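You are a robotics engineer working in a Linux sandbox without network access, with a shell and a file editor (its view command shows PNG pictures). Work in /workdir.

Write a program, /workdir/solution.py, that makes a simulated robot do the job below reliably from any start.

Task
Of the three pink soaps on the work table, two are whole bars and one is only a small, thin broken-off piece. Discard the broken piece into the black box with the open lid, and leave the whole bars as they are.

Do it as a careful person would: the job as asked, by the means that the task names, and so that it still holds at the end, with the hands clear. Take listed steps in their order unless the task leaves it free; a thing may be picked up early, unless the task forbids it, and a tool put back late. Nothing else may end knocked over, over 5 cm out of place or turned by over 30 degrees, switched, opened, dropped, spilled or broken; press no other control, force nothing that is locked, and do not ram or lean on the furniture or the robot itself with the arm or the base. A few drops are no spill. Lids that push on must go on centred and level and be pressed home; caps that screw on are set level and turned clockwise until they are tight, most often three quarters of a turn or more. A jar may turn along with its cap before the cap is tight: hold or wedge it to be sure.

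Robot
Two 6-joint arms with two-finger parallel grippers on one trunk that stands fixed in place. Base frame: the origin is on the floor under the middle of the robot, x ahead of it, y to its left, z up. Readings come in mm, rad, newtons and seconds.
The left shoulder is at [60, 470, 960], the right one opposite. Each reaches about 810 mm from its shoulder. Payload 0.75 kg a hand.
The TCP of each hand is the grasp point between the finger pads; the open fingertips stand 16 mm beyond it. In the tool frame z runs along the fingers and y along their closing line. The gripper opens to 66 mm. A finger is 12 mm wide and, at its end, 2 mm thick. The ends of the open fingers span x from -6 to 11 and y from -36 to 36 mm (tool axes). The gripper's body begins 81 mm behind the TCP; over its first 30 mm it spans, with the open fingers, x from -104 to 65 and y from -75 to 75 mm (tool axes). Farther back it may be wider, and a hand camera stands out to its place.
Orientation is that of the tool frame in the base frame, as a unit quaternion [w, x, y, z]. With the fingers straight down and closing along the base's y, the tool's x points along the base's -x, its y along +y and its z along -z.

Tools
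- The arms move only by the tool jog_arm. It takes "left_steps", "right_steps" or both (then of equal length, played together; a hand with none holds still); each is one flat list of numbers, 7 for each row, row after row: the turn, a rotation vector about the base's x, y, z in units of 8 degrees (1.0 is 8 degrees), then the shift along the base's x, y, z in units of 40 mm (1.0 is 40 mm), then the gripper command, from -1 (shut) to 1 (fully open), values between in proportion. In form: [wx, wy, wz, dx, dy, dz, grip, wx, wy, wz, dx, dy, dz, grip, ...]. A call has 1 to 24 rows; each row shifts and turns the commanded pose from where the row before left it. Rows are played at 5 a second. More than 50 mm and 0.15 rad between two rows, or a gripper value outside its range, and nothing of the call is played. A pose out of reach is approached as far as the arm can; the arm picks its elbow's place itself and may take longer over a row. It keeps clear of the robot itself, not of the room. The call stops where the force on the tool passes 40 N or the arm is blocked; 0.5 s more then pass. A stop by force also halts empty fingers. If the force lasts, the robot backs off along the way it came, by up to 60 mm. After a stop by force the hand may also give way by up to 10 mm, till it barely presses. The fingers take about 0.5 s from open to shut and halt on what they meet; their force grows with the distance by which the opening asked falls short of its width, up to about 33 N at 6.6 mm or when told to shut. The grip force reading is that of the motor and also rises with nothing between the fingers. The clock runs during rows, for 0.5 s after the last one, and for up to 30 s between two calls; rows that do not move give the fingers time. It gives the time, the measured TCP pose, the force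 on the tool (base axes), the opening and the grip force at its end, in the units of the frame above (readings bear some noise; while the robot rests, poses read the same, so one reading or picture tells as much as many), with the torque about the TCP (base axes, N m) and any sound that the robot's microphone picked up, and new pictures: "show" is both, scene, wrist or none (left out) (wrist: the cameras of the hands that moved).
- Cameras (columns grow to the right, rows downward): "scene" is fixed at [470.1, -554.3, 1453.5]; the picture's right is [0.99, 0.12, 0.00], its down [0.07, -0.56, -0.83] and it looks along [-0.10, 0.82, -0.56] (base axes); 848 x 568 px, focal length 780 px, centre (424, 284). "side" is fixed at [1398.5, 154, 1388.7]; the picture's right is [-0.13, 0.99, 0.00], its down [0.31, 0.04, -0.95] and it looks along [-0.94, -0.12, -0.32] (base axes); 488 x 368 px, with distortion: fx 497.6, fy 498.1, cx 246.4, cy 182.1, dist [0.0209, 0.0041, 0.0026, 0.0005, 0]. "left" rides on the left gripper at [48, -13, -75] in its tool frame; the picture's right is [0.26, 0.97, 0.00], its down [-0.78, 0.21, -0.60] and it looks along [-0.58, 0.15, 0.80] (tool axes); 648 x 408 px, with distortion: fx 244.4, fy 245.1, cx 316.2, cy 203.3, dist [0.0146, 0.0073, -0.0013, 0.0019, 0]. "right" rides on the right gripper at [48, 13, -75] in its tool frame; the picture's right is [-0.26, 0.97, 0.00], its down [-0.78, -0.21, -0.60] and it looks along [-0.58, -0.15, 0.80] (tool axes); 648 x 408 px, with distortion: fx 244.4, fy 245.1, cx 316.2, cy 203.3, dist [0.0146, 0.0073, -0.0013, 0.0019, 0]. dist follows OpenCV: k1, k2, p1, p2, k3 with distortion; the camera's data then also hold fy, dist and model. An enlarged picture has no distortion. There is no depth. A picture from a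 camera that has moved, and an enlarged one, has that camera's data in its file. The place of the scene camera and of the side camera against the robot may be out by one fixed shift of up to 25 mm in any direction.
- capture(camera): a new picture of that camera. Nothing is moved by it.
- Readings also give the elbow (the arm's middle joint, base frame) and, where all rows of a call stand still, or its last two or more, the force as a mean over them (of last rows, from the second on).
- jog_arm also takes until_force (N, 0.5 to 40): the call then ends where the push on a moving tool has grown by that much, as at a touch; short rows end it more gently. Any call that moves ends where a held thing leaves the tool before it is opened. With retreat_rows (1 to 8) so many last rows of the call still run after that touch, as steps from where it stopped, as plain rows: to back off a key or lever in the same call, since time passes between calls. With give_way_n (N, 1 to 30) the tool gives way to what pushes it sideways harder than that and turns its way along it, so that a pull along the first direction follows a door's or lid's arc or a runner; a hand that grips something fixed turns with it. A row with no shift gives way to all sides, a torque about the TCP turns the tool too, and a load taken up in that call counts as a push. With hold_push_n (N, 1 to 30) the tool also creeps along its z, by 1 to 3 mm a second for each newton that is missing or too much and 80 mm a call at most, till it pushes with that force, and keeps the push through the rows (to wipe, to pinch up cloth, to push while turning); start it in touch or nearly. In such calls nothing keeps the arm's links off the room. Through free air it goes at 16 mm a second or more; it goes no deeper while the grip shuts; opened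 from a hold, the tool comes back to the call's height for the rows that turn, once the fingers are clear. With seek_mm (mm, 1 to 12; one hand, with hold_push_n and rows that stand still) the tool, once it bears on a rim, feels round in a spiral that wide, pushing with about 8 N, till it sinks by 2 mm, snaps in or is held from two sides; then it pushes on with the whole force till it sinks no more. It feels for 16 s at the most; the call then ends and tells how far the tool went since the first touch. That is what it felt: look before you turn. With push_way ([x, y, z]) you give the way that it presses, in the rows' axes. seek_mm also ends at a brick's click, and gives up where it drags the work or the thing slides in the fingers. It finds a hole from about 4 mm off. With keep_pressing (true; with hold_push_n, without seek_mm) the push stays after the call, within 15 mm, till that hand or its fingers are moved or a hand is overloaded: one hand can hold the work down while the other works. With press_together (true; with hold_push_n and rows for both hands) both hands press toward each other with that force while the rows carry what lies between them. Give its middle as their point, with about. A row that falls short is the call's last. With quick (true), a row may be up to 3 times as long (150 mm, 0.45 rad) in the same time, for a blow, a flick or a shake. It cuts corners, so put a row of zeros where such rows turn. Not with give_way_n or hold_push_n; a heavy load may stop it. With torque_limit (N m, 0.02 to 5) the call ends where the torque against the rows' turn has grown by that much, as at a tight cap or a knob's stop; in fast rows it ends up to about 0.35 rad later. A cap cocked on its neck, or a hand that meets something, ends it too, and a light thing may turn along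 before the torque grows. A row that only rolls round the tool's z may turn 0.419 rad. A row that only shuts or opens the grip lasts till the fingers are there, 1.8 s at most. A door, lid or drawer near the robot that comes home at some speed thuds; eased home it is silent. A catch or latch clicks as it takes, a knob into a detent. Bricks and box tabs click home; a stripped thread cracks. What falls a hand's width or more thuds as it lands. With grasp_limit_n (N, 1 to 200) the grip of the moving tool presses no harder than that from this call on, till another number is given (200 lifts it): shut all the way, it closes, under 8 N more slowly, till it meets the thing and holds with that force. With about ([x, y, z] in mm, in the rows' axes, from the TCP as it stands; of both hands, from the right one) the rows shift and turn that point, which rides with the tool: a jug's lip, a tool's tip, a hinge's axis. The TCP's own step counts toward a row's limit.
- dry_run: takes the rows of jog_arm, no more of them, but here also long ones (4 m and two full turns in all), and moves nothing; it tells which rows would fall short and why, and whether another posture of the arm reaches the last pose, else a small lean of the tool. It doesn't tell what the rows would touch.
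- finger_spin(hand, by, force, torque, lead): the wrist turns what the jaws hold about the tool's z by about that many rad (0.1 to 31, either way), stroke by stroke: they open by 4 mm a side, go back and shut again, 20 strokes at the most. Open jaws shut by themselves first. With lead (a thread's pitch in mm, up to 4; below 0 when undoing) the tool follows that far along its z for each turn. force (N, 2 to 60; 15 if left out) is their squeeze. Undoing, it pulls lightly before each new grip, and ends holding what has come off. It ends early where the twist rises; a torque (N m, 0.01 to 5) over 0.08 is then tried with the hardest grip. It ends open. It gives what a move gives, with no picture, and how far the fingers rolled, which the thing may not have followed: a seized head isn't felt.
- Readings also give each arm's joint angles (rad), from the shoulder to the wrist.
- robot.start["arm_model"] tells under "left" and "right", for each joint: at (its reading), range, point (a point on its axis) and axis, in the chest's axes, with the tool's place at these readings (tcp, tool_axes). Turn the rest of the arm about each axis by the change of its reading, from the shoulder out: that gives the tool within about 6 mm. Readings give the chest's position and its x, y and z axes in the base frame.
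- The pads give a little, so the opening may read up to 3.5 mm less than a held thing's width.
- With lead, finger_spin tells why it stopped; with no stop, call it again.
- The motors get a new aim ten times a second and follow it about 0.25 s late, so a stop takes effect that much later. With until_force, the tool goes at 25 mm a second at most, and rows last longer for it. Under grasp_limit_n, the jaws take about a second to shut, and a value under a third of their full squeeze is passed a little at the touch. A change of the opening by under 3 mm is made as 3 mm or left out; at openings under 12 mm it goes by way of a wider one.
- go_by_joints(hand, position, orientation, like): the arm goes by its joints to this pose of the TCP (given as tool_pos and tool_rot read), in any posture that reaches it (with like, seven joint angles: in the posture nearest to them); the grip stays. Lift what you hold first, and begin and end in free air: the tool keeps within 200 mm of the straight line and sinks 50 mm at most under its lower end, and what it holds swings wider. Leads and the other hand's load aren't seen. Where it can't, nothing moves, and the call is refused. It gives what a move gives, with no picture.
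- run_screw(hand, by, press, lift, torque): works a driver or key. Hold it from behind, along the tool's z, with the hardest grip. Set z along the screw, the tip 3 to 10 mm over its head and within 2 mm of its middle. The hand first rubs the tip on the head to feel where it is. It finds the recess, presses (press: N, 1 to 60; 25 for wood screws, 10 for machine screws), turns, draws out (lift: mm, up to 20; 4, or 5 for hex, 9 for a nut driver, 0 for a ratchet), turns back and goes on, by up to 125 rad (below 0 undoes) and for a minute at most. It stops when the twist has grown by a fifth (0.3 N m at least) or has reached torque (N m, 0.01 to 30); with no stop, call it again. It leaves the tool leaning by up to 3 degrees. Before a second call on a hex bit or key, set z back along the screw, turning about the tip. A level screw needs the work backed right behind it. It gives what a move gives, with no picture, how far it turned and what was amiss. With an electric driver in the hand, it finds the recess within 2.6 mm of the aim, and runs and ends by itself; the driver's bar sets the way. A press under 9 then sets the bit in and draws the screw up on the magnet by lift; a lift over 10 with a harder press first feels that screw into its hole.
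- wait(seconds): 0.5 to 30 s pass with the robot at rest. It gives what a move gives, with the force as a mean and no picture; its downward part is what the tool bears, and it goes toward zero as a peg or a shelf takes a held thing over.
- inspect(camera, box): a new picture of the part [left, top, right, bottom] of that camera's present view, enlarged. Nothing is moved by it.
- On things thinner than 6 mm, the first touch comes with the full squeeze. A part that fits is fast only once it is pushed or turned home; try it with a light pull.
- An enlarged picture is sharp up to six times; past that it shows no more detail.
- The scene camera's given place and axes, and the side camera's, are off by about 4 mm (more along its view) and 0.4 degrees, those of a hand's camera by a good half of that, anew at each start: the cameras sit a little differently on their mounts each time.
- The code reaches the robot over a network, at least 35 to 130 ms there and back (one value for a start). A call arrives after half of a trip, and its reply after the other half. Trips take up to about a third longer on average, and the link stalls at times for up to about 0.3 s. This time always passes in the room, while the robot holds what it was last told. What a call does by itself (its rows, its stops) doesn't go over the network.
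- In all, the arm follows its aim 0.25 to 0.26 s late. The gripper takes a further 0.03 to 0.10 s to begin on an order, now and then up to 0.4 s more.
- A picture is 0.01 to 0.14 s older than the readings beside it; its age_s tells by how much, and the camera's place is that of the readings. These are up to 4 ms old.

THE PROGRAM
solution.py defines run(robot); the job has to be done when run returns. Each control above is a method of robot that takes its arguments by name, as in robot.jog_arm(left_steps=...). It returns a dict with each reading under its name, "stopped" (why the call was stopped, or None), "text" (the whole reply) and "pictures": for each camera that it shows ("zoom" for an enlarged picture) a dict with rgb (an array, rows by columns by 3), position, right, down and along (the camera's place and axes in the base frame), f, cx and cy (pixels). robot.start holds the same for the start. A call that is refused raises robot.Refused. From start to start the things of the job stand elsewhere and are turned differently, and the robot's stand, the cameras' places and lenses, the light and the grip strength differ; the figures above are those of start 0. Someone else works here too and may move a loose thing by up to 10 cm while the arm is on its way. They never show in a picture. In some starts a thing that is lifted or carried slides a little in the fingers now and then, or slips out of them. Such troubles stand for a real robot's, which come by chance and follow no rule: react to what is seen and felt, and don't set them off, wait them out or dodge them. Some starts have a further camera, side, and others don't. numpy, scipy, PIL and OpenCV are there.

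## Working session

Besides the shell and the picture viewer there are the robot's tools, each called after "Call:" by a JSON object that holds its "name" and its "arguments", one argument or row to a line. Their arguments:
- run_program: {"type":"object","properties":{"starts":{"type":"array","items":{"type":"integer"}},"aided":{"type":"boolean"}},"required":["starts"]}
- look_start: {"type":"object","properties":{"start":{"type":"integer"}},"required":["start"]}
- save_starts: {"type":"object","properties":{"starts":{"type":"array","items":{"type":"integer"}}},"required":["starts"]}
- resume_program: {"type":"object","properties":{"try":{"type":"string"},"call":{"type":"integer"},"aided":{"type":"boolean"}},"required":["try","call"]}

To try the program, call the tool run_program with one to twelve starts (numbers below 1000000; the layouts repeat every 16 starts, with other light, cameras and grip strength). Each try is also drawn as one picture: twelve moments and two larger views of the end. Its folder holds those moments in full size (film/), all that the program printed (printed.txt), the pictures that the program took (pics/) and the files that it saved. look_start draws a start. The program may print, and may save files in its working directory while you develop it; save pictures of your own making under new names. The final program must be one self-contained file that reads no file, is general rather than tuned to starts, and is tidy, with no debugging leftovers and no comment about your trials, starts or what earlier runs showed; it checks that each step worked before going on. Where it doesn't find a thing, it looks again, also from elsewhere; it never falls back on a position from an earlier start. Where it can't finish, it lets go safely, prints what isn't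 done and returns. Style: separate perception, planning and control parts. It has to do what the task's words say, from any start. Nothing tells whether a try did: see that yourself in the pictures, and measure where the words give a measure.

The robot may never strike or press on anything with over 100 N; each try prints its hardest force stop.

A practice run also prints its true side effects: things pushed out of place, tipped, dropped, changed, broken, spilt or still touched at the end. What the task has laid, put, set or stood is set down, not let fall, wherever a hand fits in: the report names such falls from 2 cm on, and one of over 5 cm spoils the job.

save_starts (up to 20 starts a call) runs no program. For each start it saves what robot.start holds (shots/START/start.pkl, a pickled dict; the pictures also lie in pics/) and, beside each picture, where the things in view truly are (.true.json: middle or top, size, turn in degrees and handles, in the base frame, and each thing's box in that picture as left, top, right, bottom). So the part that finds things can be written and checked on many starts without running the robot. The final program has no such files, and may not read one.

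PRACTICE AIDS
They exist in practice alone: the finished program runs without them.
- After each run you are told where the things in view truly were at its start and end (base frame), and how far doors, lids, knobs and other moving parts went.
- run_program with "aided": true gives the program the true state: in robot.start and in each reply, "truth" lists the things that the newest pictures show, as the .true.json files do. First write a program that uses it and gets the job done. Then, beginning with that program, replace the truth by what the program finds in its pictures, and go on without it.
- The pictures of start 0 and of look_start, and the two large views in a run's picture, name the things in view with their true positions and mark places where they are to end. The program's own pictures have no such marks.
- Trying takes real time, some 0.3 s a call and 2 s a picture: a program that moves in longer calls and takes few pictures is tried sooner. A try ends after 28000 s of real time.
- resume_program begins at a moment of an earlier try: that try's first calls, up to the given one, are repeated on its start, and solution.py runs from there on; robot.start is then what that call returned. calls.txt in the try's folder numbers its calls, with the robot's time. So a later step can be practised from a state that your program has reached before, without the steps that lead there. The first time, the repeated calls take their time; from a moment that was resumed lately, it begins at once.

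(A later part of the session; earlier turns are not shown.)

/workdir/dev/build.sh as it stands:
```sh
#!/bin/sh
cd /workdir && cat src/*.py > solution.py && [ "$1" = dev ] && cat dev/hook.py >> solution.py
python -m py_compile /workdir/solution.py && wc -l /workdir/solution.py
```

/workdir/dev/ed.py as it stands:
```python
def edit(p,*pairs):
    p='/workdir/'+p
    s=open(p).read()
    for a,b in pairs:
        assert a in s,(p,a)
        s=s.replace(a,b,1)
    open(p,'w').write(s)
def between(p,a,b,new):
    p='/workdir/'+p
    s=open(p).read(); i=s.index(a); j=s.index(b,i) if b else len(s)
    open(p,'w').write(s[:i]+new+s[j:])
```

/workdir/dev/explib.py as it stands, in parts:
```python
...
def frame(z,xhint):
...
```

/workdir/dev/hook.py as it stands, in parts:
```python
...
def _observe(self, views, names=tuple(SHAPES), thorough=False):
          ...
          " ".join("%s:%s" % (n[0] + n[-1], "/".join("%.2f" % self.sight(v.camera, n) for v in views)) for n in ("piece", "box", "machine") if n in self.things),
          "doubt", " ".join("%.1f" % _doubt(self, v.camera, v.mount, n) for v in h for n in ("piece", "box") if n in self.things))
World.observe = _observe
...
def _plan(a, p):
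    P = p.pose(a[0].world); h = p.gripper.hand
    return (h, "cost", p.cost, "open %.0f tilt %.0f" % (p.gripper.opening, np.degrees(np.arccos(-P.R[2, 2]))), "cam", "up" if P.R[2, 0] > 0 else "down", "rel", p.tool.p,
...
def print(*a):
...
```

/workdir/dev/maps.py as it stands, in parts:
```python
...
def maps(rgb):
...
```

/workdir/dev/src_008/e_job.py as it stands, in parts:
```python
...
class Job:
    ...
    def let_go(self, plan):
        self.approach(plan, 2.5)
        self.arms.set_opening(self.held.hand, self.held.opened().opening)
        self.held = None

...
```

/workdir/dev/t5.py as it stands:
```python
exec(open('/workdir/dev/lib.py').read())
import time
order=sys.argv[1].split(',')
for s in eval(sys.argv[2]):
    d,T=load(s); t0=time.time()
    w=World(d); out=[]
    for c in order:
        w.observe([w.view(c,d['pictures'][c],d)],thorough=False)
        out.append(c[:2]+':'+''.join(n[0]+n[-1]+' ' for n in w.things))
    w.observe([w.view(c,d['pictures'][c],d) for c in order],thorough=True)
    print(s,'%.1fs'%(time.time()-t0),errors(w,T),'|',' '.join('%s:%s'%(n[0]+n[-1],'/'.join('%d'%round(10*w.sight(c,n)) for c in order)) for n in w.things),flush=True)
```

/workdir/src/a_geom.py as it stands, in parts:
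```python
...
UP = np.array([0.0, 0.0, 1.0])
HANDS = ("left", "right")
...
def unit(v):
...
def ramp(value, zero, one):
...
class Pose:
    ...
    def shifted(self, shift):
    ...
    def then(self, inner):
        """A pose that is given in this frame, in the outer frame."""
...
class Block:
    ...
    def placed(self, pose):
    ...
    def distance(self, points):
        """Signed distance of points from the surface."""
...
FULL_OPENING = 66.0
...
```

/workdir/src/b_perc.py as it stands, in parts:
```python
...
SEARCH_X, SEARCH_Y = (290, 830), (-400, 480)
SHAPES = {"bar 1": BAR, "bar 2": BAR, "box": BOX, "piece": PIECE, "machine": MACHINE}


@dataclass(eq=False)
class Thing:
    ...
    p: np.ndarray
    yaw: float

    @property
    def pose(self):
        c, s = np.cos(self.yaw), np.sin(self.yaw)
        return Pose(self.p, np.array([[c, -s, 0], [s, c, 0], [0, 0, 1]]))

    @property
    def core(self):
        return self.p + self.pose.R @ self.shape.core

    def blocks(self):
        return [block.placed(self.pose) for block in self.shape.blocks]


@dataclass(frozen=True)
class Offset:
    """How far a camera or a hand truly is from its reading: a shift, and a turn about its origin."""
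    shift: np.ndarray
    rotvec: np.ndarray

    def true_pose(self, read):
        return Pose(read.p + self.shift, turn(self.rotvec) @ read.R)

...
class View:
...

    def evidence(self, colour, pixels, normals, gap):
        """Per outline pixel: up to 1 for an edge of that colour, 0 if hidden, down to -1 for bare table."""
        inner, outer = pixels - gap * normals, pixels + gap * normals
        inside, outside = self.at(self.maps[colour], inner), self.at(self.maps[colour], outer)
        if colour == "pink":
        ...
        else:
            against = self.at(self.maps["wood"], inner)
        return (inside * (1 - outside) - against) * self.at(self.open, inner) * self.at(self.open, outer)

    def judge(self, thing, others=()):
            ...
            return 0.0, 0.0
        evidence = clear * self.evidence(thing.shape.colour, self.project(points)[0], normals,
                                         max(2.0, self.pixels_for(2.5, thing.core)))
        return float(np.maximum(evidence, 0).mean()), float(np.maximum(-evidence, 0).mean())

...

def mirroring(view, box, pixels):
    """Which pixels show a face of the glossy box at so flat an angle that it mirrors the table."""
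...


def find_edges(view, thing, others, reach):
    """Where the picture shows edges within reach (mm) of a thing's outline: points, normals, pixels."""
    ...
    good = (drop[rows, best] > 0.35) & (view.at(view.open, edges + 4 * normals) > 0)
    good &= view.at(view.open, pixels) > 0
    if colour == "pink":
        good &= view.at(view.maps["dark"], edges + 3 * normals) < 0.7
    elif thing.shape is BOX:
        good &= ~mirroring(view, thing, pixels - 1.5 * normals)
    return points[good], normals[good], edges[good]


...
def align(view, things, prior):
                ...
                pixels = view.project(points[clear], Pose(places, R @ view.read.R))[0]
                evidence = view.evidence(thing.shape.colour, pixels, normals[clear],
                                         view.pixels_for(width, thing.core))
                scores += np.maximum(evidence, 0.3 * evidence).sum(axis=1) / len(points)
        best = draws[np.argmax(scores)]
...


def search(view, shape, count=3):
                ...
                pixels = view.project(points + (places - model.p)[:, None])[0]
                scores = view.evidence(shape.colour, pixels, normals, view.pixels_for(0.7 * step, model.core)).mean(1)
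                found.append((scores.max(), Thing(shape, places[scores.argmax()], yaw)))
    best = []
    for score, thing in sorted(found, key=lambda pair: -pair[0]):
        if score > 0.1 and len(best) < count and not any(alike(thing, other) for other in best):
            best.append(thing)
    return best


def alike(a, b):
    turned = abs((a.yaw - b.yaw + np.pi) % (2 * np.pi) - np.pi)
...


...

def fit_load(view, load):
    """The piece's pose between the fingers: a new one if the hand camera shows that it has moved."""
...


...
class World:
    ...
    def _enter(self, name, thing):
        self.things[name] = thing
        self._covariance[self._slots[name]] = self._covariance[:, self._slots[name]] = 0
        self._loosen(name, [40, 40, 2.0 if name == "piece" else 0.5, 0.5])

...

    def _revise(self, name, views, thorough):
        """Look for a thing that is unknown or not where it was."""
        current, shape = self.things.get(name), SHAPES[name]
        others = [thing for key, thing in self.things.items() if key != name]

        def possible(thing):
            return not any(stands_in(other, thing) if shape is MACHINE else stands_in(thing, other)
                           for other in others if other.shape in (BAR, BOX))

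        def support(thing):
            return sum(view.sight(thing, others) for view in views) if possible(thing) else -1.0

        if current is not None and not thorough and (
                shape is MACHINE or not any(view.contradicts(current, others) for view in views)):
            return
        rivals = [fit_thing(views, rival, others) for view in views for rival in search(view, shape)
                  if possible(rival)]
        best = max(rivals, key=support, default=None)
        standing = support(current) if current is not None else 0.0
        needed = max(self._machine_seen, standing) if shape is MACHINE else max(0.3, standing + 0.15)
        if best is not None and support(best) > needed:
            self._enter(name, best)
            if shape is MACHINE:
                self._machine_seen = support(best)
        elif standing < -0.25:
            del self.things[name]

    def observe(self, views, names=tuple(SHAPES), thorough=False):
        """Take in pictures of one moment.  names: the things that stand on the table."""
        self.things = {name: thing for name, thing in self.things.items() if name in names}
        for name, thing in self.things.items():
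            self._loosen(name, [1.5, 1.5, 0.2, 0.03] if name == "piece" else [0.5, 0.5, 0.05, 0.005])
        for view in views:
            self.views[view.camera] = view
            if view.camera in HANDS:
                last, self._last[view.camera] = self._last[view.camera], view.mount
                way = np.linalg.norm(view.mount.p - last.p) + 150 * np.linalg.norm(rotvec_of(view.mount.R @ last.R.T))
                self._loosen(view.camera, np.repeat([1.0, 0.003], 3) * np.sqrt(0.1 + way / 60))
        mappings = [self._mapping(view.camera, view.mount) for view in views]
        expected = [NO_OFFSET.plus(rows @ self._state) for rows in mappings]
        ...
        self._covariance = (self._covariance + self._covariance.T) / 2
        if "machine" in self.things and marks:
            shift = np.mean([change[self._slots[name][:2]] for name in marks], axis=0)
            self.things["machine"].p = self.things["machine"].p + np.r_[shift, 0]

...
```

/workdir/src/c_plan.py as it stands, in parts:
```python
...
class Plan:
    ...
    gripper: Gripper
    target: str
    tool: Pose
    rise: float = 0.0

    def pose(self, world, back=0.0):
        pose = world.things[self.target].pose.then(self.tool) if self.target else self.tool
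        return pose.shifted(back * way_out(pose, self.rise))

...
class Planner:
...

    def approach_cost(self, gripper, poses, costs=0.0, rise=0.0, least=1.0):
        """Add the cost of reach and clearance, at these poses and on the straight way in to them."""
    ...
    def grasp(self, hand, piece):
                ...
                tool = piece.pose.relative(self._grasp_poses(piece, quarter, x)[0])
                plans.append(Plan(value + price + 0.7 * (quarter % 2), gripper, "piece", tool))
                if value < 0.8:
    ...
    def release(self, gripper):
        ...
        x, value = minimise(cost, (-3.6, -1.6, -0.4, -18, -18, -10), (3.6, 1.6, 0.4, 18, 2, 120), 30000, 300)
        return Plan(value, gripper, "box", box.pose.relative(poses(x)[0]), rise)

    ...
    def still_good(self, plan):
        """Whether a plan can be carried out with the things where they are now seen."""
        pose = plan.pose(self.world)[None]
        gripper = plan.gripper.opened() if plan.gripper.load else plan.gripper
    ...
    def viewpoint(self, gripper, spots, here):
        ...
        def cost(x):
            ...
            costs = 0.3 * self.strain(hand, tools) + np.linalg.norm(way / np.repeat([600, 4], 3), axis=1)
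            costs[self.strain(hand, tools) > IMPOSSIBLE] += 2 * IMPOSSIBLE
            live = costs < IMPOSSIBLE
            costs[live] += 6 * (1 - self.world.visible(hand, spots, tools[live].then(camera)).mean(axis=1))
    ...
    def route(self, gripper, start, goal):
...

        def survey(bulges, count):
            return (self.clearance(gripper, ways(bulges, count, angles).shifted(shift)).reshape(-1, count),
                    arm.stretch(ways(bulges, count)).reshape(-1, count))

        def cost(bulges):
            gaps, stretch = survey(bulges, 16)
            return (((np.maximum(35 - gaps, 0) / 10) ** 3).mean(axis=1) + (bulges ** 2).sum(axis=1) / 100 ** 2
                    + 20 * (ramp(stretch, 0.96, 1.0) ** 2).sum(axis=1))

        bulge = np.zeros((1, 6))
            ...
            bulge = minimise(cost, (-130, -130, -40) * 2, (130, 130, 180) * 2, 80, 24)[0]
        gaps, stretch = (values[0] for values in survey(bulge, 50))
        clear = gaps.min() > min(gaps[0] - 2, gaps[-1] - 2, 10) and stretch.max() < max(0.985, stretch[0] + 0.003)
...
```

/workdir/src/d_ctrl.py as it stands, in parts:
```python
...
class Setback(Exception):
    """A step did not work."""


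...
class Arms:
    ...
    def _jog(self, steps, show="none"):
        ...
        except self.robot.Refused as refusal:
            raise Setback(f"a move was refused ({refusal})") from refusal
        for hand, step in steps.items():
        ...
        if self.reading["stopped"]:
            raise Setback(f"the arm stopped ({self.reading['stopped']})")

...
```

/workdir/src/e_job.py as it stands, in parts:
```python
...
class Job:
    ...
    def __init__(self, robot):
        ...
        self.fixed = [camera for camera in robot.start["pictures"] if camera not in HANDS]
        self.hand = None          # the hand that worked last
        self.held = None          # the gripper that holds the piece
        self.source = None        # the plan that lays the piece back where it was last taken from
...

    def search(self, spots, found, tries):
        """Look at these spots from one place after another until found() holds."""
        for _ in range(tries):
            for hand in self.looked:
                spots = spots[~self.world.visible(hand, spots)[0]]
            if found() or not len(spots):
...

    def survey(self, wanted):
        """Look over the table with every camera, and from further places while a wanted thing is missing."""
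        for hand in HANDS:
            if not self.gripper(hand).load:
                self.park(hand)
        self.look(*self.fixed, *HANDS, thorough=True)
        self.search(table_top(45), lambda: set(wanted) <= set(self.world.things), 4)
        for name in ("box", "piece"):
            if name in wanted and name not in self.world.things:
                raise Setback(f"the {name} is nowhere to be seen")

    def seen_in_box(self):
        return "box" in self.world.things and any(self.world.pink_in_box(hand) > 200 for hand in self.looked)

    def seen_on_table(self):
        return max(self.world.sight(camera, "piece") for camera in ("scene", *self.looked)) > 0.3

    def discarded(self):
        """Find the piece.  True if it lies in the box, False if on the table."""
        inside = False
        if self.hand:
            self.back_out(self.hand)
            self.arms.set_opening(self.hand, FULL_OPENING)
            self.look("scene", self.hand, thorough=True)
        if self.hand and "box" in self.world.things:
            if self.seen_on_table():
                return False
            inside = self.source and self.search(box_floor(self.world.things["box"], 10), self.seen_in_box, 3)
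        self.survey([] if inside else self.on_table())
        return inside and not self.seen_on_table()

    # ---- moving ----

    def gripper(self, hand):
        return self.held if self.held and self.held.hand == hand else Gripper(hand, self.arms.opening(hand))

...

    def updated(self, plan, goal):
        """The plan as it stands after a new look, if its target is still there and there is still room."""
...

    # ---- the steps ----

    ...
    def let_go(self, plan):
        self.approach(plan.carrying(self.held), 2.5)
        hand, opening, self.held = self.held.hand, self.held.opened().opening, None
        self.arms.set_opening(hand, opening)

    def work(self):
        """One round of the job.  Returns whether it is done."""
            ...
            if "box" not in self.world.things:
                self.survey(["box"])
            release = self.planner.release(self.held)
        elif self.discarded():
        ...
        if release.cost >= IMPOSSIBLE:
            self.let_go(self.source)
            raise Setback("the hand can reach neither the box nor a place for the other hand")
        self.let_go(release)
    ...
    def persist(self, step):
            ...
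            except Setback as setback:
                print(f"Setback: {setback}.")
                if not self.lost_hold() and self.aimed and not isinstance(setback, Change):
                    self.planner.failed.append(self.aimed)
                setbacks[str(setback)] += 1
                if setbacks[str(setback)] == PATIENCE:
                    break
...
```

```bash
cd /workdir && rm -rf dev/src_010 && cp -r src dev/src_010 && cat > dev/e1.py <<'E'
import sys; sys.path.insert(0,'/workdir/dev')
from ed import *
P='src/b_perc.py'
edit(P,
('''SHAPES = {"bar 1": BAR, "bar 2": BAR, "box": BOX, "piece": PIECE, "machine": MACHINE}
''','''SHAPES = {"bar 1": BAR, "bar 2": BAR, "box": BOX, "piece": PIECE, "machine": MACHINE}
CLEARLY = 0.3            # the sight from which a picture shows a thing clearly
LONGEST_MOVE = 130.0     # how far a thing can have been moved between two looks
'''),
('''    yaw: float

    @property
    def pose(self):''','''    yaw: float
    witnesses: frozenset = frozenset()      # the cameras that have shown it clearly at this place

    @property
    def confirmed(self):
        return len(self.witnesses) >= 2

    @property
    def pose(self):'''),
('''    def blocks(self):
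        return [block.placed(self.pose) for block in self.shape.blocks]
''','''    def blocks(self):
        return [block.placed(self.pose) for block in self.shape.blocks]

    def near(self, other, distance, angle=np.inf):
        turned = abs((self.yaw - other.yaw + np.pi) % (2 * np.pi) - np.pi)
        return np.linalg.norm(self.p - other.p) < distance and turned < angle

    def stands_in(self, other):
        """Whether its middle is too near to another thing for both to be there."""
        solids = [BOX_BODY.placed(other.pose)] if other.shape is BOX else other.blocks()
        return min(block.distance(self.p + 7 * UP) for block in solids) < (5 if self.shape is PIECE else 20)
'''),
('''    def evidence(self, colour, pixels, normals, gap):
        """Per outline pixel: up to 1 for an edge of that colour, 0 if hidden, down to -1 for bare table."""
        inner, outer = pixels - gap * normals, pixels + gap * normals
''','''    def mirroring(self, thing, points, normals):
        """Which outline points bound a face of the glossy box that is seen so flat that it mirrors the table."""
        flat = np.zeros(len(points), bool)
        if thing.shape is BOX:
            pixels = self.project(points)[0] - 1.5 * normals
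            rays = unit(np.c_[(pixels - self.middle) / self.focal, np.ones(len(pixels))]) @ self.frame.R.T
            for part in (BOX_BODY, BOX_LID):
                near, far, face, slant = part.placed(thing.pose).crossing(self.frame.p, rays)
                mouth = (face == 2) & (part is BOX_BODY)
                flat |= (near < far) & ~mouth & (slant < 0.35)
        return flat

    def evidence(self, thing, points, normals, gap, pixels):
        """For outline points if they lay at these pixels: up to 1 for an edge, 0 if hidden, -1 for bare table."""
        colour, inner, outer = thing.shape.colour, pixels - gap * normals, pixels + gap * normals
'''),
('''            against = self.at(self.maps["wood"], inner)
''','''            against = self.at(self.maps["wood"], inner) * ~self.mirroring(thing, points, normals)
'''),
('''        evidence = clear * self.evidence(thing.shape.colour, self.project(points)[0], normals,
                                         max(2.0, self.pixels_for(2.5, thing.core)))
''','''        gap = max(2.0, self.pixels_for(2.5, thing.core))
        evidence = clear * self.evidence(thing, points, normals, gap, self.project(points)[0])
'''),
('''    good &= view.at(view.open, pixels) > 0
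''','''    good &= (view.at(view.open, pixels) > 0) & ~view.mirroring(thing, points, normals)
'''),
('''    elif thing.shape is BOX:
        good &= ~mirroring(view, thing, pixels - 1.5 * normals)
''',''),
('''                evidence = view.evidence(thing.shape.colour, pixels, normals[clear],
                                         view.pixels_for(width, thing.core))
''','''                gap = view.pixels_for(width, thing.core)
                evidence = view.evidence(thing, points[clear], normals[clear], gap, pixels)
'''),
('''                scores = view.evidence(shape.colour, pixels, normals, view.pixels_for(0.7 * step, model.core)).mean(1)
''','''                scores = view.evidence(model, points, normals, view.pixels_for(0.7 * step, model.core), pixels).mean(1)
'''),
('''        if score > 0.1 and len(best) < count and not any(alike(thing, other) for other in best):
''','''        known = any(thing.near(other, 25, 0.6 if shape is BOX else np.inf) for other in best)
        if score > 0.1 and len(best) < count and not known:
'''),
('''        self.things[name] = thing
        self._covariance[''','''        """Put a thing at a new place.  It stays the same thing, for the plans, if that is all but the old one."""
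        current = self.things.get(name)
        if current and current.near(thing, 15, 0.3):
            current.p, current.yaw = thing.p, thing.yaw
        else:
            self.things[name] = thing
        self._covariance['''),
('''        if "machine" in self.things and marks:
''','''        for thing in self.things.values():
            thing.witnesses |= witnesses(views, thing, self.things.values())
        if "machine" in self.things and marks:
'''),
)
between(P,'def mirroring(view, box, pixels)','def find_edges','''def witnesses(views, thing, others):
    return frozenset(view.camera for view in views if view.sight(thing, others) > CLEARLY)


''')
between(P,'def alike(a, b)','def fit_load','')
between(P,'    def _revise(','    def observe(','''    def _revise(self, name, views, thorough):
        """Look for a thing that is unknown or not where it was.

        What several cameras have shown is given up on the word of one only for a place near by.
        """
        current, shape = self.things.get(name), SHAPES[name]
        others = [thing for key, thing in self.things.items() if key != name]
        solids = [other for other in others if other.shape in (BAR, BOX)]
        missing = not current or (shape is not MACHINE and any(view.contradicts(current, others) for view in views))
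        if not (missing or thorough):
            return

        def possible(thing):
            if shape is MACHINE:
                return not any(other.confirmed and other.stands_in(thing) for other in solids)
            return not any(thing.stands_in(other) for other in solids)

        def credible(thing):
            if shape is MACHINE or len(witnesses(views, thing, others)) >= 2:
                return True
            if "machine" in self.things and thing.stands_in(self.things["machine"]):
                return False
            return not (current and current.confirmed) or (missing and thing.near(current, LONGEST_MOVE))

        def support(thing):
            return sum(view.sight(thing, others) for view in views) if possible(thing) else -1.0

        rivals = [fit_thing(views, rival, others) for view in views for rival in search(view, shape) if possible(rival)]
        best = max(filter(credible, rivals), key=support, default=None)
        standing = support(current) if current else 0.0
        needed = max(self._machine_seen, standing) if shape is MACHINE else max(CLEARLY, standing + 0.15)
        if best and support(best) > needed:
            self._enter(name, best)
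            if shape is MACHINE:
                self._machine_seen = support(best)
        elif standing < -0.25:
            del self.things[name]

''')
E
python dev/e1.py && export OMP_NUM_THREADS=1 OPENBLAS_NUM_THREADS=1 && (python dev/t5.py scene,side,left,right "range(0,36)" > dev/o1.txt & python dev/t5.py scene,left,right "range(0,36)" > dev/o2.txt; wait); cut -c1-230 dev/o1.txt; echo;  cut -c1-230 dev/o2.txt
```

```text
0 7.8s common [6.9 0.3] b1[0 0 0 0] b2[ 0 -1  0  0] bx[0 1 0 0] pe[ 0  0  0 -1] me[0 2 0 0] | b1:8/4/5/6 b2:7/8/8/4 bx:9/4/0/6 pe:6/10/8/5 me:5/1/1/0
1 7.5s common [-1.2 -3.2] b1[ 0 -1  0  0] b2[0 0 0 0] bx[0 0 0 0] pe[0 0 0 0] me[ 2  1  0 -1] | b2:6/9/1/6 bx:6/7/0/3 pe:10/9/6/0 b1:9/0/9/1 me:1/0/1/0
2 7.5s common [1.3 1.8] b1[-1  1  0  0] b2[ 0 -1  0  1] bx[0 0 0 0] pe[ 0  0  1 -1] me[ 0  4  0 -1] | b1:9/9/0/8 b2:6/6/8/0 bx:4/8/4/2 pe:8/8/0/0 me:0/5/2/0
3 7.3s common [ 1.2 -2.2] b1[0 1 0 0] b2[-1 -1  0 -1] bx[ 0  0  0 -1] pe[0 0 0 1] me[3 1 0 0] | b1:9/1/8/0 b2:9/8/0/-2 bx:9/8/6/0 pe:10/9/0/0 me:1/0/3/0
4 7.4s common [ 0.2 -5.1] b1[0 1 0 0] b2[0 0 0 0] bx[ 0 -1  0 -1] pe[0 0 0 0] me[ 0  5  0 -1] | b1:9/8/9/0 b2:9/4/0/10 bx:5/5/3/7 pe:10/10/10/0 me:4/2/0/0
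5 6.5s common [-3.4 -3.1] b1[0 0 0 0] b2[0 0 0 0] bx[-1  1  0  0] pe[0 0 1 0] machine:NONE | b1:10/8/9/4 b2:8/5/5/7 bx:6/5/0/4 pe:10/10/10/9
6 6.9s common [-0.5 -0.6] b1[0 0 0 0] b2[0 0 0 0] bx[ 0  0  0 -1] pe[0 1 0 0] machine:NONE | b1:9/6/10/4 b2:8/10/4/6 bx:7/10/3/4 pe:10/10/10/0
7 7.1s common [ 6.8 -4.5] b1[ 0 -1  0  0] b2[0 0 0 0] bx[0 0 0 2] pe[ 0  0  1 -1] me[ 2  6  0 -3] | b1:8/7/8/3 b2:8/8/3/7 bx:8/2/0/8 pe:8/10/9/6 me:1/0/1/0
8 6.8s common [3.1 4.3] b1[0 0 0 0] b2[0 0 0 0] bx[1 0 0 0] pe[0 0 0 0] machine:NONE | b1:9/6/2/7 b2:8/8/8/0 bx:6/6/4/5 pe:10/9/7/0
9 6.3s common [-0.6 -2.2] b1[0 0 0 0] b2[-1  0  0  0] bx[0 1 0 0] pe[0 0 1 0] me[-7  4  0 -3] | b1:9/6/0/8 bx:5/4/4/3 pe:10/8/9/9 b2:3/8/7/5 me:0/4/1/0
10 5.6s common [ 0.9 -0.6] b1[0 0 0 0] b2[ 0 -2  0  0] bx[0 1 0 0] pe[0 0 0 0] me[2 3 0 0] | b1:8/9/3/5 b2:9/1/9/2 bx:4/7/0/6 pe:10/10/8/9 me:1/0/1/0
11 7.6s common [ 0.9 -4. ] b1[ 0 -2  0  0] b2[0 0 0 0] bx[1 2 0 1] pe[-1  0  0  0] me[-2  2  0  0] | b1:9/0/9/7 b2:9/8/3/7 bx:4/6/0/5 pe:10/10/9/0 me:3/1/1/0
12 8.4s common [ 3.4 -4.8] b1[0 0 0 0] b2[ 0 -1  0  0] bx[1 0 0 0] pe[0 0 0 1] me[4 4 0 0] | b1:10/3/9/0 b2:6/10/0/10 bx:7/10/5/4 pe:10/10/10/0 me:1/4/2/0
13 6.0s common [-4.4 -6.8] b1[ 0  1  0 -1] b2[ 2 -1  0  0] bx[ 0 -1  0  0] pe[0 1 0 0] me[1 1 0 0] | b1:10/10/6/8 b2:9/5/9/5 bx:7/5/1/5 pe:10/10/5/0 me:2/0/1/0
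14 4.8s common [-0.4 -3.2] b1[0 1 0 0] b2[ 0 -1  0  0] bx[0 0 0 0] pe[ 0  0  0 -2] me[-1  0  0  0] | b1:9/10/2/7 b2:7/10/9/8 bx:6/6/0/8 pe:10/10/10/0 me:0/2/1/0
15 6.8s common [ 4.7 -0.2] b1[0 0 0 0] b2[ 0 -1  0  0] bx[ 0  0  0 -1] pe[0 1 1 0] me[ 1  1  0 -1] | b1:9/0/3/8 bx:7/6/2/9 pe:10/10/10/0 me:3/0/1/0 b2:7/8/9/4
16 6.1s common [2.1 1.5] b1[1 1 0 0] b2[ 0 -2  0  0] bx[0 2 0 0] pe[ 0 -1  0  1] me[-2  3  0  0] | b1:9/8/0/9 b2:7/7/7/5 bx:6/2/3/6 pe:8/9/9/6 me:5/0/1/0
17 5.2s common [-0.4 -8. ] b1[ 0  0  0 -1] b2[ 0  0  0 -1] bx[1 0 0 1] pe[0 1 0 2] machine:NONE | b1:9/2/1/6 bx:7/4/0/6 pe:10/9/2/0 b2:1/7/8/5
18 6.3s common [2.4 2.9] b1[0 0 0 1] b2[ 0 -1  0  1] bx[0 0 0 2] pe[ 0  0  1 -2] me[1 4 0 3] | b1:9/8/0/4 b2:8/6/8/0 bx:5/8/4/0 pe:8/5/0/0 me:1/4/1/0
19 6.8s common [-0.8 -0.2] b1[ 0  0  0 -1] b2[0 0 0 1] bx[ 0 -1  0  0] pe[0 0 0 0] me[ 4  2  0 -1] | b1:9/5/4/7 b2:7/8/6/0 bx:6/7/4/0 pe:10/10/6/2 me:1/0/1/0
20 7.2s common [3. 5.] b1[-1  0  0  0] b2[0 1 0 0] bx[ 0 -1  0  0] pe[ 0  0  0 -1] me[3 5 0 0] | b1:9/10/0/3 b2:9/8/10/3 bx:7/6/0/9 pe:8/10/10/0 me:6/0/1/0
21 6.9s common [-0.3 -2.6] b1[0 0 0 0] b2[ 0  0  0 -1] bx[0 0 0 0] pe[0 0 0 0] me[ 4 -1  0 -1] | b1:9/6/7/5 b2:10/9/2/8 bx:5/8/2/5 pe:10/9/2/10 me:1/0/1/0
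22 6.1s common [1.6 0.2] b1[0 0 0 0] b2[0 0 0 0] bx[0 0 0 0] pe[0 0 0 0] me[-1  4  0  0] | b1:9/6/7/0 b2:9/7/5/0 bx:8/4/3/0 pe:8/10/9/0 me:1/0/1/0
23 6.6s common [ 1.7 -2.1] b1[0 0 0 0] b2[ 0 -1  0  0] bx[0 0 0 1] pe[0 0 0 0] machine:NONE | b1:9/10/2/7 b2:9/4/9/7 bx:5/4/0/6 pe:10/7/10/9
24 7.0s common [-2.1  3.2] b1[0 0 0 0] b2[-1  0  0  0] bx[ 0  0  0 -1] pe[0 0 0 0] me[-2  5  0  0] | b1:10/7/2/4 b2:8/6/8/1 bx:8/8/5/2 pe:10/8/9/1 me:1/2/1/0
25 5.8s common [-1.8 -4.2] b1[0 0 0 0] b2[ 0 -1  0  0] bx[-1  1  0 -1] pe[0 0 0 1] me[-1 17  0  0] | b1:9/10/5/8 b2:9/10/8/7 bx:5/8/2/5 pe:10/10/8/10 me:0/4/0/0
26 5.0s common [-5.9 -1.4] b1[-1  0  0  0] b2[ 0 -1  0  0] bx[0 0 0 0] pe[0 0 0 0] me[2 3 0 0] | b1:9/2/3/5 bx:9/6/0/5 pe:10/0/9/9 b2:2/5/9/3 me:0/1/1/0
27 5.6s common [-0.9 -3.9] b1[0 0 0 0] b2[ 1 -1  0  0] bx[-2  1  0 -1] pe[ 0  0  0 -3] me[ -3 -27   0  -1] | b1:9/9/2/8 b2:6/9/8/9 bx:7/6/0/5 pe:10/6/9/0 me:0/3/0/0
28 7.8s common [ 5.6 -2.9] b1[1 1 0 0] b2[-1 -1  0  1] bx[0 0 0 0] pe[0 0 1 3] me[-3  6  0  1] | b1:6/9/2/7 b2:1/4/9/0 bx:5/5/2/7 pe:10/9/0/2 me:0/2/2/0
29 5.9s common [-3.4  0.1] b1[0 0 0 0] b2[ 0 -1  0  0] bx[0 0 0 0] pe[-1  0  0  1] me[ 2  4  0 -1] | b1:9/9/1/8 bx:7/4/4/4 pe:9/8/0/0 me:0/1/1/0 b2:2/0/8/5
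30 6.2s common [ 0.2 -6.4] b1[1 1 0 0] b2[-1 -2  0  0] bx[2 3 0 1] pe[-1 -1  0 -2] machine:NONE | b1:8/9/2/6 b2:9/7/8/8 bx:6/4/0/8 pe:10/9/9/0
31 6.6s common [ 3.7 -5.4] b1[ 0 -1  0  0] b2[0 1 0 0] bx[0 0 0 0] pe[-1  0  0  1] me[-1  2  0  0] | b1:8/8/9/2 b2:9/4/3/5 bx:6/4/0/8 pe:9/10/10/0 me:3/1/0/0
32 6.5s common [-3.1 -2.4] b1[0 0 0 0] b2[ 0 -2  0  0] bx[ 1  0  0 -1] pe[0 0 0 0] me[-5  1  0 -1] | b1:10/6/5/6 b2:9/7/9/7 bx:5/5/0/6 pe:9/9/9/9 me:1/1/0/0
33 5.9s common [-3.3 -4. ] b1[0 0 0 0] b2[-1  1  0 -1] bx[ 0 -2  0  0] pe[0 0 1 1] me[3 2 0 0] | b1:9/2/9/0 bx:6/7/0/2 pe:10/10/9/0 b2:4/9/1/7 me:0/0/1/0
34 5.6s common [1.  2.5] b1[ 0 -1  0  0] b2[ 0  0  0 -1] bx[0 0 0 1] pe[ 0  0  0 -1] me[-8  3  0 -3] | b1:4/4/7/0 bx:4/5/5/3 pe:7/8/3/0 me:3/0/1/0 b2:3/7/0/7
35 5.4s common [-7.9  2.5] b1[0 0 0 1] b2[-1  0  0 -1] bx[0 0 0 0] pe[0 0 0 3] me[2 3 0 0] | b1:9/0/9/0 b2:9/7/2/-1 bx:9/6/5/0 pe:10/5/4/0 me:1/3/2/0

0 5.3s common [3.2 1.6] b1[1 1 0 1] b2[-1 -2  0  0] bx[0 4 0 1] pe[ 0 -1  1  0] me[-2  3  0  0] | b1:8/5/7 b2:7/8/4 bx:9/0/5 pe:6/9/5 me:4/1/0
1 4.9s common [ 0.3 -3.8] b1[0 0 0 0] b2[0 1 0 0] bx[0 0 0 0] pe[0 0 1 0] machine:NONE | b1:9/9/1 b2:6/1/6 bx:6/0/3 pe:10/6/0
2 4.8s common [1.4 0.3] b1[0 1 0 0] b2[ 0 -1  0  0] bx[1 0 0 0] pe[ 0  0  0 -1] me[2 7 0 2] | b1:9/0/8 b2:6/8/0 bx:5/4/2 pe:8/0/0 me:0/2/0
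3 4.9s common [ 2.  -1.5] b1[0 0 0 0] b2[-1 -1  0  0] bx[0 1 0 0] pe[0 0 0 2] me[ 1 -1  0 -1] | b1:9/8/0 b2:9/0/-2 bx:9/5/0 pe:10/0/0 me:1/3/0
4 4.8s common [ 2.  -3.9] b1[0 1 0 0] b2[ 0 -1  0  0] bx[ 0 -1  0 -1] pe[0 1 0 0] me[ 1  6  0 -1] | b1:9/9/0 b2:9/0/10 bx:5/3/6 pe:10/10/0 me:3/0/0
5 4.6s common [-3.5 -2.7] b1[ 0 -1  0  0] b2[0 0 0 0] bx[-2  0  0 -1] pe[0 0 1 0] machine:NONE | b1:10/9/4 b2:8/5/7 bx:6/0/3 pe:10/9/9
6 5.3s common [-0.5 -1.3] b1[1 0 0 0] b2[0 0 0 0] bx[ 0  0  0 -1] pe[ 0  0  0 -1] machine:NONE | b1:9/10/4 b2:8/4/6 bx:7/3/4 pe:10/10/0
7 5.3s common [ 7.2 -6.7] b1[ 1 -2  0  0] b2[0 1 0 0] bx[-1  0  0  1] pe[ 0  0  1 -1] me[ 2  6  0 -3] | b1:8/8/4 b2:8/3/7 bx:8/0/8 pe:8/9/6 me:1/1/0
8 5.6s common [1.9 3.9] b1[0 0 0 0] b2[0 0 0 0] bx[0 0 0 0] pe[0 0 0 0] me[-2  4  0  0] | b1:9/2/7 b2:8/8/0 bx:6/4/5 pe:10/7/0 me:1/1/0
9 5.0s common [-0.7 -1.6] b1[0 0 0 0] b2[-1 -1  0  0] bx[0 1 0 0] pe[0 0 0 0] me[-1  4  0  0] | b1:10/0/8 bx:5/4/4 pe:10/10/9 b2:4/7/5 me:1/1/0
10 4.8s common [ 1.7 -2.1] b1[0 0 0 0] b2[ 0 -3  0  1] bx[0 2 0 1] pe[0 0 0 0] me[2 2 0 0] | b1:8/4/5 b2:9/9/2 bx:4/0/5 pe:10/8/9 me:1/1/0
11 5.9s common [ 0.4 -5.1] b1[ 0 -2  0  0] b2[0 1 0 0] bx[1 2 0 1] pe[-1 -1  0  0] me[7 9 0 1] | b1:8/9/7 b2:9/3/7 bx:4/0/5 pe:10/9/0 me:-1/0/0
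12 6.3s common [ 2.8 -8. ] b1[0 0 0 0] b2[0 0 0 0] bx[0 0 0 0] pe[0 1 0 1] me[3 3 0 0] | b1:10/9/0 b2:6/0/10 bx:7/4/4 pe:10/10/0 me:1/2/0
13 4.7s common [-6.  -7.4] b1[ 0  1  0 -1] b2[ 2 -1  0 -1] bx[ 0 -1  0  0] pe[ 0  1  0 -1] me[ 0  1  0 -1] | b1:10/6/8 b2:9/9/5 bx:7/1/5 pe:9/5/0 me:2/1/0
14 3.5s common [-0.5 -5. ] b1[0 1 0 0] b2[ 0 -1  0  0] bx[0 0 0 0] pe[ 0  0  0 -2] machine:NONE | b1:9/2/7 b2:7/9/9 bx:6/0/8 pe:10/10/0
15 5.0s common [4.9 1.9] b1[1 0 0 0] b2[-1 -2  0  0] bx[0 0 0 0] pe[0 0 1 1] me[-2  0  0 -3] | b1:9/3/8 bx:7/2/9 pe:10/10/0 me:3/1/0 b2:7/9/4
16 4.4s common [2.4 0.3] b1[0 1 0 0] b2[ 0 -2  0  0] bx[-1  1  0  0] pe[ 0 -1  1  1] me[-2  2  0  0] | b1:9/0/9 b2:7/7/4 bx:6/3/6 pe:8/9/6 me:5/1/0
17 3.8s common [-1.4 -7.2] b1[0 0 0 0] b2[-2 -1  0  0] bx[2 1 0 1] pe[0 0 0 2] machine:NONE | b1:9/1/6 bx:7/0/6 pe:10/2/0 b2:1/8/5
18 4.5s common [0.5 2.1] b1[0 1 0 1] b2[ 0 -1  0  1] bx[-1  0  0  2] pe[ 0  0  0 -2] me[3 3 0 3] | b1:9/0/4 b2:8/8/0 bx:5/4/0 pe:8/0/0 me:1/1/0
19 5.0s common [-1.7 -0.7] b1[ 0  1  0 -1] b2[0 0 0 0] bx[-1 -2  0  0] pe[ 0  0  0 -2] me[ 3  1  0 -1] | b1:10/4/7 b2:7/6/0 bx:5/4/0 pe:10/6/2 me:1/1/0
20 5.0s common [4.9 6.5] b1[-1 -1  0  0] b2[0 1 0 0] bx[ 0 -1  0  0] pe[ 0  1 -1 -1] me[2 5 0 0] | b1:9/0/3 b2:9/10/3 bx:7/0/9 pe:8/10/0 me:5/1/0
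21 5.2s common [-1.9 -1.2] b1[ 0 -1  0  0] b2[ 0  0  0 -1] bx[0 0 0 1] pe[ 0  0  0 -1] me[4 0 0 0] | b1:10/7/5 b2:10/2/8 bx:5/2/6 pe:10/2/10 me:1/1/0
22 4.4s common [0.4 0.9] b1[ 0 -1  0  0] b2[0 0 0 0] bx[ 0  0  0 -1] pe[0 0 0 0] machine:NONE | b1:9/7/0 b2:9/5/0 bx:8/3/0 pe:8/9/0
23 4.8s common [ 2.5 -3.3] b1[0 0 0 0] b2[ 0 -1  0  0] bx[0 1 0 1] pe[0 0 0 0] machine:NONE | b1:9/2/7 b2:9/9/7 bx:5/0/6 pe:10/10/9
24 5.2s common [-3.7  2.2] b1[1 1 0 0] b2[0 0 0 0] bx[-1  0  0  1] pe[0 0 0 0] me[-1  6  0  0] | b1:10/2/4 b2:8/8/0 bx:6/4/2 pe:10/9/1 me:2/0/0
25 3.7s common [-3.2 -3.2] b1[1 1 0 0] b2[ 0 -2  0  0] bx[-2  0  0 -1] pe[0 0 1 0] machine:NONE | b1:9/5/8 b2:9/9/7 bx:5/2/4 pe:10/9/10
26 3.2s common [-5.8 -3.6] b1[-1  1  0  0] b2[ 1 -1  0 -1] bx[ 0  0  0 -2] pe[ 0  0  0 -1] machine:NONE | b1:9/3/4 bx:9/0/5 pe:10/8/9 b2:2/9/3
27 3.6s common [-2.4 -3.3] b1[0 1 0 0] b2[ 1 -2  0  0] bx[-3  2  0  0] pe[ 0 -1  0 -3] machine:NONE | b1:10/2/8 b2:6/8/9 bx:7/0/5 pe:10/10/0
28 5.0s common [ 6.6 -2.3] b1[1 1 0 0] b2[-2 -1  0  0] bx[0 0 0 0] pe[0 0 1 4] me[-4  5  0  1] | b1:6/2/7 b2:1/9/0 bx:5/2/7 pe:10/0/2 me:0/2/0
29 3.9s common [-4.  -0.7] b1[0 0 0 0] b2[ 0 -1  0 -1] bx[0 0 0 0] pe[-1  1  0  1] machine:NONE | b1:9/1/8 bx:7/4/4 pe:9/0/0 b2:2/8/5
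30 4.3s common [ 0.1 -7. ] b1[1 1 0 0] b2[-2 -2  0  1] bx[2 3 0 1] pe[-1 -1  0 -2] machine:NONE | b1:8/2/6 b2:9/8/8 bx:5/0/8 pe:10/9/0
31 4.7s common [ 4.4 -4.3] b1[ 0 -1  0  0] b2[0 1 0 0] bx[1 0 0 0] pe[-1  0  0  1] me[-1  2  0  0] | b1:8/9/2 b2:9/3/6 bx:6/0/8 pe:9/10/0 me:3/1/0
32 4.3s common [-3.4 -1.8] b1[0 1 0 0] b2[ 0 -3  0  0] bx[ 1  1  0 -1] pe[ 0 -1  0  0] me[ 2 67  0  0] | b1:10/5/6 b2:9/9/7 bx:5/0/6 pe:9/9/9 me:0/0/0
33 4.6s common [-3.2 -4.5] b1[ 2  0  0 -1] b2[-1  0  0 -2] bx[ 0 -2  0  0] pe[0 0 0 0] machine:NONE | b1:9/9/0 bx:5/0/2 pe:10/9/0 b2:4/1/7
34 4.2s common [-2.2  0.6] b1[ 0 -2  0  1] b2[0 0 0 0] bx[-4  1  0  8] pe[ 1  0  0 -1] me[-19   9   0  -6] | b1:4/8/0 bx:4/4/3 pe:7/3/0 me:1/0/0 b2:3/-1/7
35 3.8s common [-4.5  1.4] b1[ 0 -1  0  1] b2[-1  0  0  0] bx[0 0 0 0] pe[0 0 0 2] me[2 2 0 0] | b1:9/9/0 b2:9/2/-1 bx:9/5/0 pe:10/4/0 me:1/2/0
```

```bash
cd /workdir && cat > dev/e2.py <<'E'
import sys; sys.path.insert(0,'/workdir/dev')
from ed import *
P='src/c_plan.py'
edit(P,
('''    target: str
    tool: Pose
    rise: float = 0.0

    def pose(self, world, back=0.0):
        pose = world.things[self.target].pose.then(self.tool) if self.target else self.tool
''','''    target: Thing
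    tool: Pose
    rise: float = 0.0

    def pose(self, back=0.0):
        pose = self.target.pose.then(self.tool) if self.target else self.tool
'''),
('gripper, "piece", tool))','gripper, piece, tool))'),
('return Plan(value, gripper, "box", box','return Plan(value, gripper, box, box'),
('pose = plan.pose(self.world)[None]','pose = plan.pose()[None]'),
('''    def approach_cost(''','''    def overhang(self, gripper, poses):
        """The cost of holding the piece nearer to the robot than any thing stands, where the table may end."""
        edge = min((thing.p[0] for thing in self.world.things.values()), default=SEARCH_X[0])
        return (np.maximum(edge - poses.p[..., 0], 0) / 25) ** 2 * bool(gripper.load)

    def approach_cost('''),
('''            costs[self.strain(hand, tools) > IMPOSSIBLE] += 2 * IMPOSSIBLE
''','''            costs += self.overhang(gripper, tools) + 2 * IMPOSSIBLE * (self.strain(hand, tools) > IMPOSSIBLE)
'''),
('''            gaps, stretch = survey(bulges, 16)
            return (((np.maximum(35 - gaps, 0) / 10) ** 3).mean(axis=1) + (bulges ** 2).sum(axis=1) / 100 ** 2
                    + 20 * (ramp(stretch, 0.96, 1.0) ** 2).sum(axis=1))
''','''            gaps, stretch, overhang = measure(bulges, 16)
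            return (((np.maximum(35 - gaps, 0) / 10) ** 3 + overhang).mean(axis=1)
                    + (bulges ** 2).sum(axis=1) / 100 ** 2 + 20 * (ramp(stretch, 0.96, 1.0) ** 2).sum(axis=1))
'''),
('''        def survey(bulges, count):
            return (self.clearance(gripper, ways(bulges, count, angles).shifted(shift)).reshape(-1, count),
                    arm.stretch(ways(bulges, count)).reshape(-1, count))
''','''        def measure(bulges, count):
            true = ways(bulges, count, angles).shifted(shift)
            values = self.clearance(gripper, true), arm.stretch(ways(bulges, count)), self.overhang(gripper, true)
            return [value.reshape(-1, count) for value in values]
'''),
('gaps, stretch = (values[0] for values in survey(bulge, 50))','gaps, stretch, _ = (values[0] for values in measure(bulge, 50))'),
)
edit('src/d_ctrl.py',
('''    """A step did not work."""
''','''    """A step did not work.  The first argument names the kind of trouble."""
'''),
('raise Setback(f"a move was refused ({refusal})")','raise Setback("a move was refused", str(refusal))'),
('''raise Setback(f"the arm stopped ({self.reading['stopped']})")''','''raise Setback("the arm was stopped", str(self.reading["stopped"]))'''),
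)
P='src/e_job.py'
between(P,'    def survey(','    # ---- moving','''    def survey(self, wanted):
        """Look over the table with every camera, and from further places while a wanted thing is missing."""
        world = self.world
        for hand in HANDS:
            if not self.gripper(hand).load:
                self.park(hand)
        self.look(*self.fixed, *HANDS, thorough=True)
        self.search(table_top(45), lambda: set(wanted) <= set(world.things), 4)
        if "box" in wanted and "box" in world.things:
            rim = box_floor(world.things["box"], 20) + BOX_SIZE * UP
            self.search(rim, lambda: "box" in world.things and world.things["box"].confirmed, 2, anew=True)
        for name in ("box", "piece"):
            if name in wanted and name not in world.things:
                raise Setback(f"the {name} is nowhere to be seen")

    def seen_in_box(self):
        return "box" in self.world.things and any(self.world.pink_in_box(hand) > 200 for hand in self.looked)

    def seen_on_table(self):
        return max(self.world.sight(camera, "piece") for camera in ("scene", *self.looked)) > CLEARLY

    def discarded(self):
        """Find the piece.  True if it lies in the box, False if on the table."""
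        inside = False
        if self.hand:
            self.back_out(self.hand)
            self.arms.set_opening(self.hand, FULL_OPENING)
        if self.source:
            self.look("scene", self.hand, thorough=True)
            if "box" in self.world.things and not self.seen_on_table():
                inside = self.search(box_floor(self.world.things["box"], 10), self.seen_in_box, 3)
        self.survey([] if inside else self.on_table())
        return inside and not self.seen_on_table()

''')
edit(P,
('''    def search(self, spots, found, tries):
        """Look at these spots from one place after another until found() holds."""
        for _ in range(tries):
            for hand in self.looked:
''','''    def search(self, spots, found, tries, anew=False):
        """Look at these spots from one place after another until found() holds.  anew: also at those just seen."""
        for attempt in range(tries):
            for hand in self.looked if attempt or not anew else ():
'''),
)
between(P,'    def updated(','    # ---- the steps','''    def updated(self, plan):
        """The plan as it stands after the newest look, if its target is still there and there is still room."""
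        if plan.target and plan.target not in self.world.things.values():
            raise Change(f"the {plan.target.shape.name} is no longer where it was")
        plan = plan.carrying(self.held) if self.held else plan
        if not self.planner.still_good(plan):
            raise Setback("there is less room than was planned for")
        return plan

    def approach(self, plan, tolerance):
        """Bring the hand to a plan's pose in stages, and correct it after each by what its camera shows."""
        hand, plan = plan.gripper.hand, self.updated(plan)
        self.aimed = (hand, plan.pose())
        self.travel(hand, plan.pose(STANDOFF))
        moved = True
        for back in (STANDOFF, 32, 12, 0, 0, 0):
            if moved:
                self.look("scene", hand)
                plan = self.updated(plan)
                if not self.held and self.world.sight(hand, "piece") < 0.1:
                    raise Setback("the hand's camera does not show the piece")
            moved = self.arms.settle(hand, plan.pose(back), tolerance + back / 14, 30.0 if back else 3.0)
            if not moved and not back:
                break
        if np.linalg.norm(plan.pose().p - self.arms.pose(hand).p) > 2.5 * tolerance:
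            raise Setback(f"the {hand} hand did not get to its place")

''')
edit(P,
('''        self.approach(plan.carrying(self.held), 2.5)
''','''        self.approach(plan, 2.5)
'''),
('''    def work(self):''','''    def put_back(self):
        """Lay the piece down where it was taken from, or else on a free place."""
        plan = self.source.carrying(self.held)
        self.let_go(plan if self.planner.still_good(plan) else self.planner.set_down(self.held, self.hand))

    def work(self):'''),
('''            self.look("scene", self.hand, thorough=True)
            if "box" not in self.world.things:
                self.survey(["box"])
            release''','''            self.survey(["box"])
            release'''),
('''                self.hand = None
''',''),
('''            self.let_go(self.source)
            raise''','''            self.put_back()
            raise'''),
('''            self.back_out(self.hand)
            self.let_go(self.source)
''','''            self.back_out(self.hand)
            self.put_back()
'''),
('''print(f"Setback: {setback}.")''','''print(f"Setback: {': '.join(setback.args)}.")'''),
('''                setbacks[str(setback)] += 1
                if setbacks[str(setback)] == PATIENCE:''','''                setbacks[setback.args[0]] += 1
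                if setbacks[setback.args[0]] == PATIENCE:'''),
)
edit('dev/hook.py',('P = p.pose(a[0].world)','P = p.pose()'),
('''"doubt", " ".join''','''"wit", "".join(sorted(c[:2] for c in self.things["box"].witnesses)) if "box" in self.things else "", "doubt", " ".join'''))
E
python dev/e2.py && grep -n "pose(self.world\|pose(w" -r src dev/*.py | grep -v "^dev/e[0-9]"; sh dev/build.sh dev; sed -n 55,125p src/e_job.py
```

```text
1607 /workdir/solution.py
    def lost_hold(self):
        lost = self.held is not None and self.arms.opening(self.held.hand) < EMPTY
        if lost:
            self.held = None
        return lost

    def search(self, spots, found, tries, anew=False):
        """Look at these spots from one place after another until found() holds.  anew: also at those just seen."""
        for attempt in range(tries):
            for hand in self.looked if attempt or not anew else ():
                spots = spots[~self.world.visible(hand, spots)[0]]
            if found() or not len(spots):
                break
            options = {hand: self.planner.viewpoint(self.gripper(hand), spots, self.arms.pose(hand))
                       for hand in ([self.held.hand] if self.held else HANDS)}
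            hand = min(options, key=lambda name: options[name][0])
            if options[hand][0] >= IMPOSSIBLE:
                break
            self.take_turn(hand)
            self.travel(hand, options[hand][1])
            self.look("scene", hand, thorough=True)
        return found()

    def survey(self, wanted):
        """Look over the table with every camera, and from further places while a wanted thing is missing."""
        world = self.world
        for hand in HANDS:
            if not self.gripper(hand).load:
                self.park(hand)
        self.look(*self.fixed, *HANDS, thorough=True)
        self.search(table_top(45), lambda: set(wanted) <= set(world.things), 4)
        if "box" in wanted and "box" in world.things:
            rim = box_floor(world.things["box"], 20) + BOX_SIZE * UP
            self.search(rim, lambda: "box" in world.things and world.things["box"].confirmed, 2, anew=True)
        for name in ("box", "piece"):
            if name in wanted and name not in world.things:
                raise Setback(f"the {name} is nowhere to be seen")

    def seen_in_box(self):
        return "box" in self.world.things and any(self.world.pink_in_box(hand) > 200 for hand in self.looked)

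    def seen_on_table(self):
        return max(self.world.sight(camera, "piece") for camera in ("scene", *self.looked)) > CLEARLY

    def discarded(self):
        """Find the piece.  True if it lies in the box, False if on the table."""
        inside = False
        if self.hand:
            self.back_out(self.hand)
            self.arms.set_opening(self.hand, FULL_OPENING)
        if self.source:
            self.look("scene", self.hand, thorough=True)
            if "box" in self.world.things and not self.seen_on_table():
                inside = self.search(box_floor(self.world.things["box"], 10), self.seen_in_box, 3)
        self.survey([] if inside else self.on_table())
        return inside and not self.seen_on_table()

    # ---- moving ----

    def gripper(self, hand):
        return self.held if self.held and self.held.hand == hand else Gripper(hand, self.arms.opening(hand))

    def back_out(self, hand):
        """Draw a hand straight back if it is close to anything."""
        here = self.arms.pose(hand)
        if self.planner.clearance(self.gripper(hand), here[None])[0] < 18:
            goal = self.world.read_pose(hand, self.planner.escape(self.gripper(hand), here))
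            self.arms.follow(hand, self.arms.read(hand).line_to(goal), 2 * SLOW)

    def travel(self, hand, goal):
        self.parked.discard(hand)
```

```bash
cd /workdir && python - <<'E'
import sys; sys.path.insert(0,'/workdir/dev')
from ed import *
edit('src/e_job.py',
('''    def search(self, spots, found, tries, anew=False):
        """Look at these spots from one place after another until found() holds.  anew: also at those just seen."""
        for attempt in range(tries):
            for hand in self.looked if attempt or not anew else ():
''','''    def search(self, spots, found, tries):
        """Look at these spots from one place after another until found() holds."""
        for _ in range(tries):
            for hand in self.looked:
'''),
('.confirmed, 2, anew=True)','.confirmed, 2)'))
E
sh dev/build.sh dev
```

```text
1607 /workdir/solution.py
```

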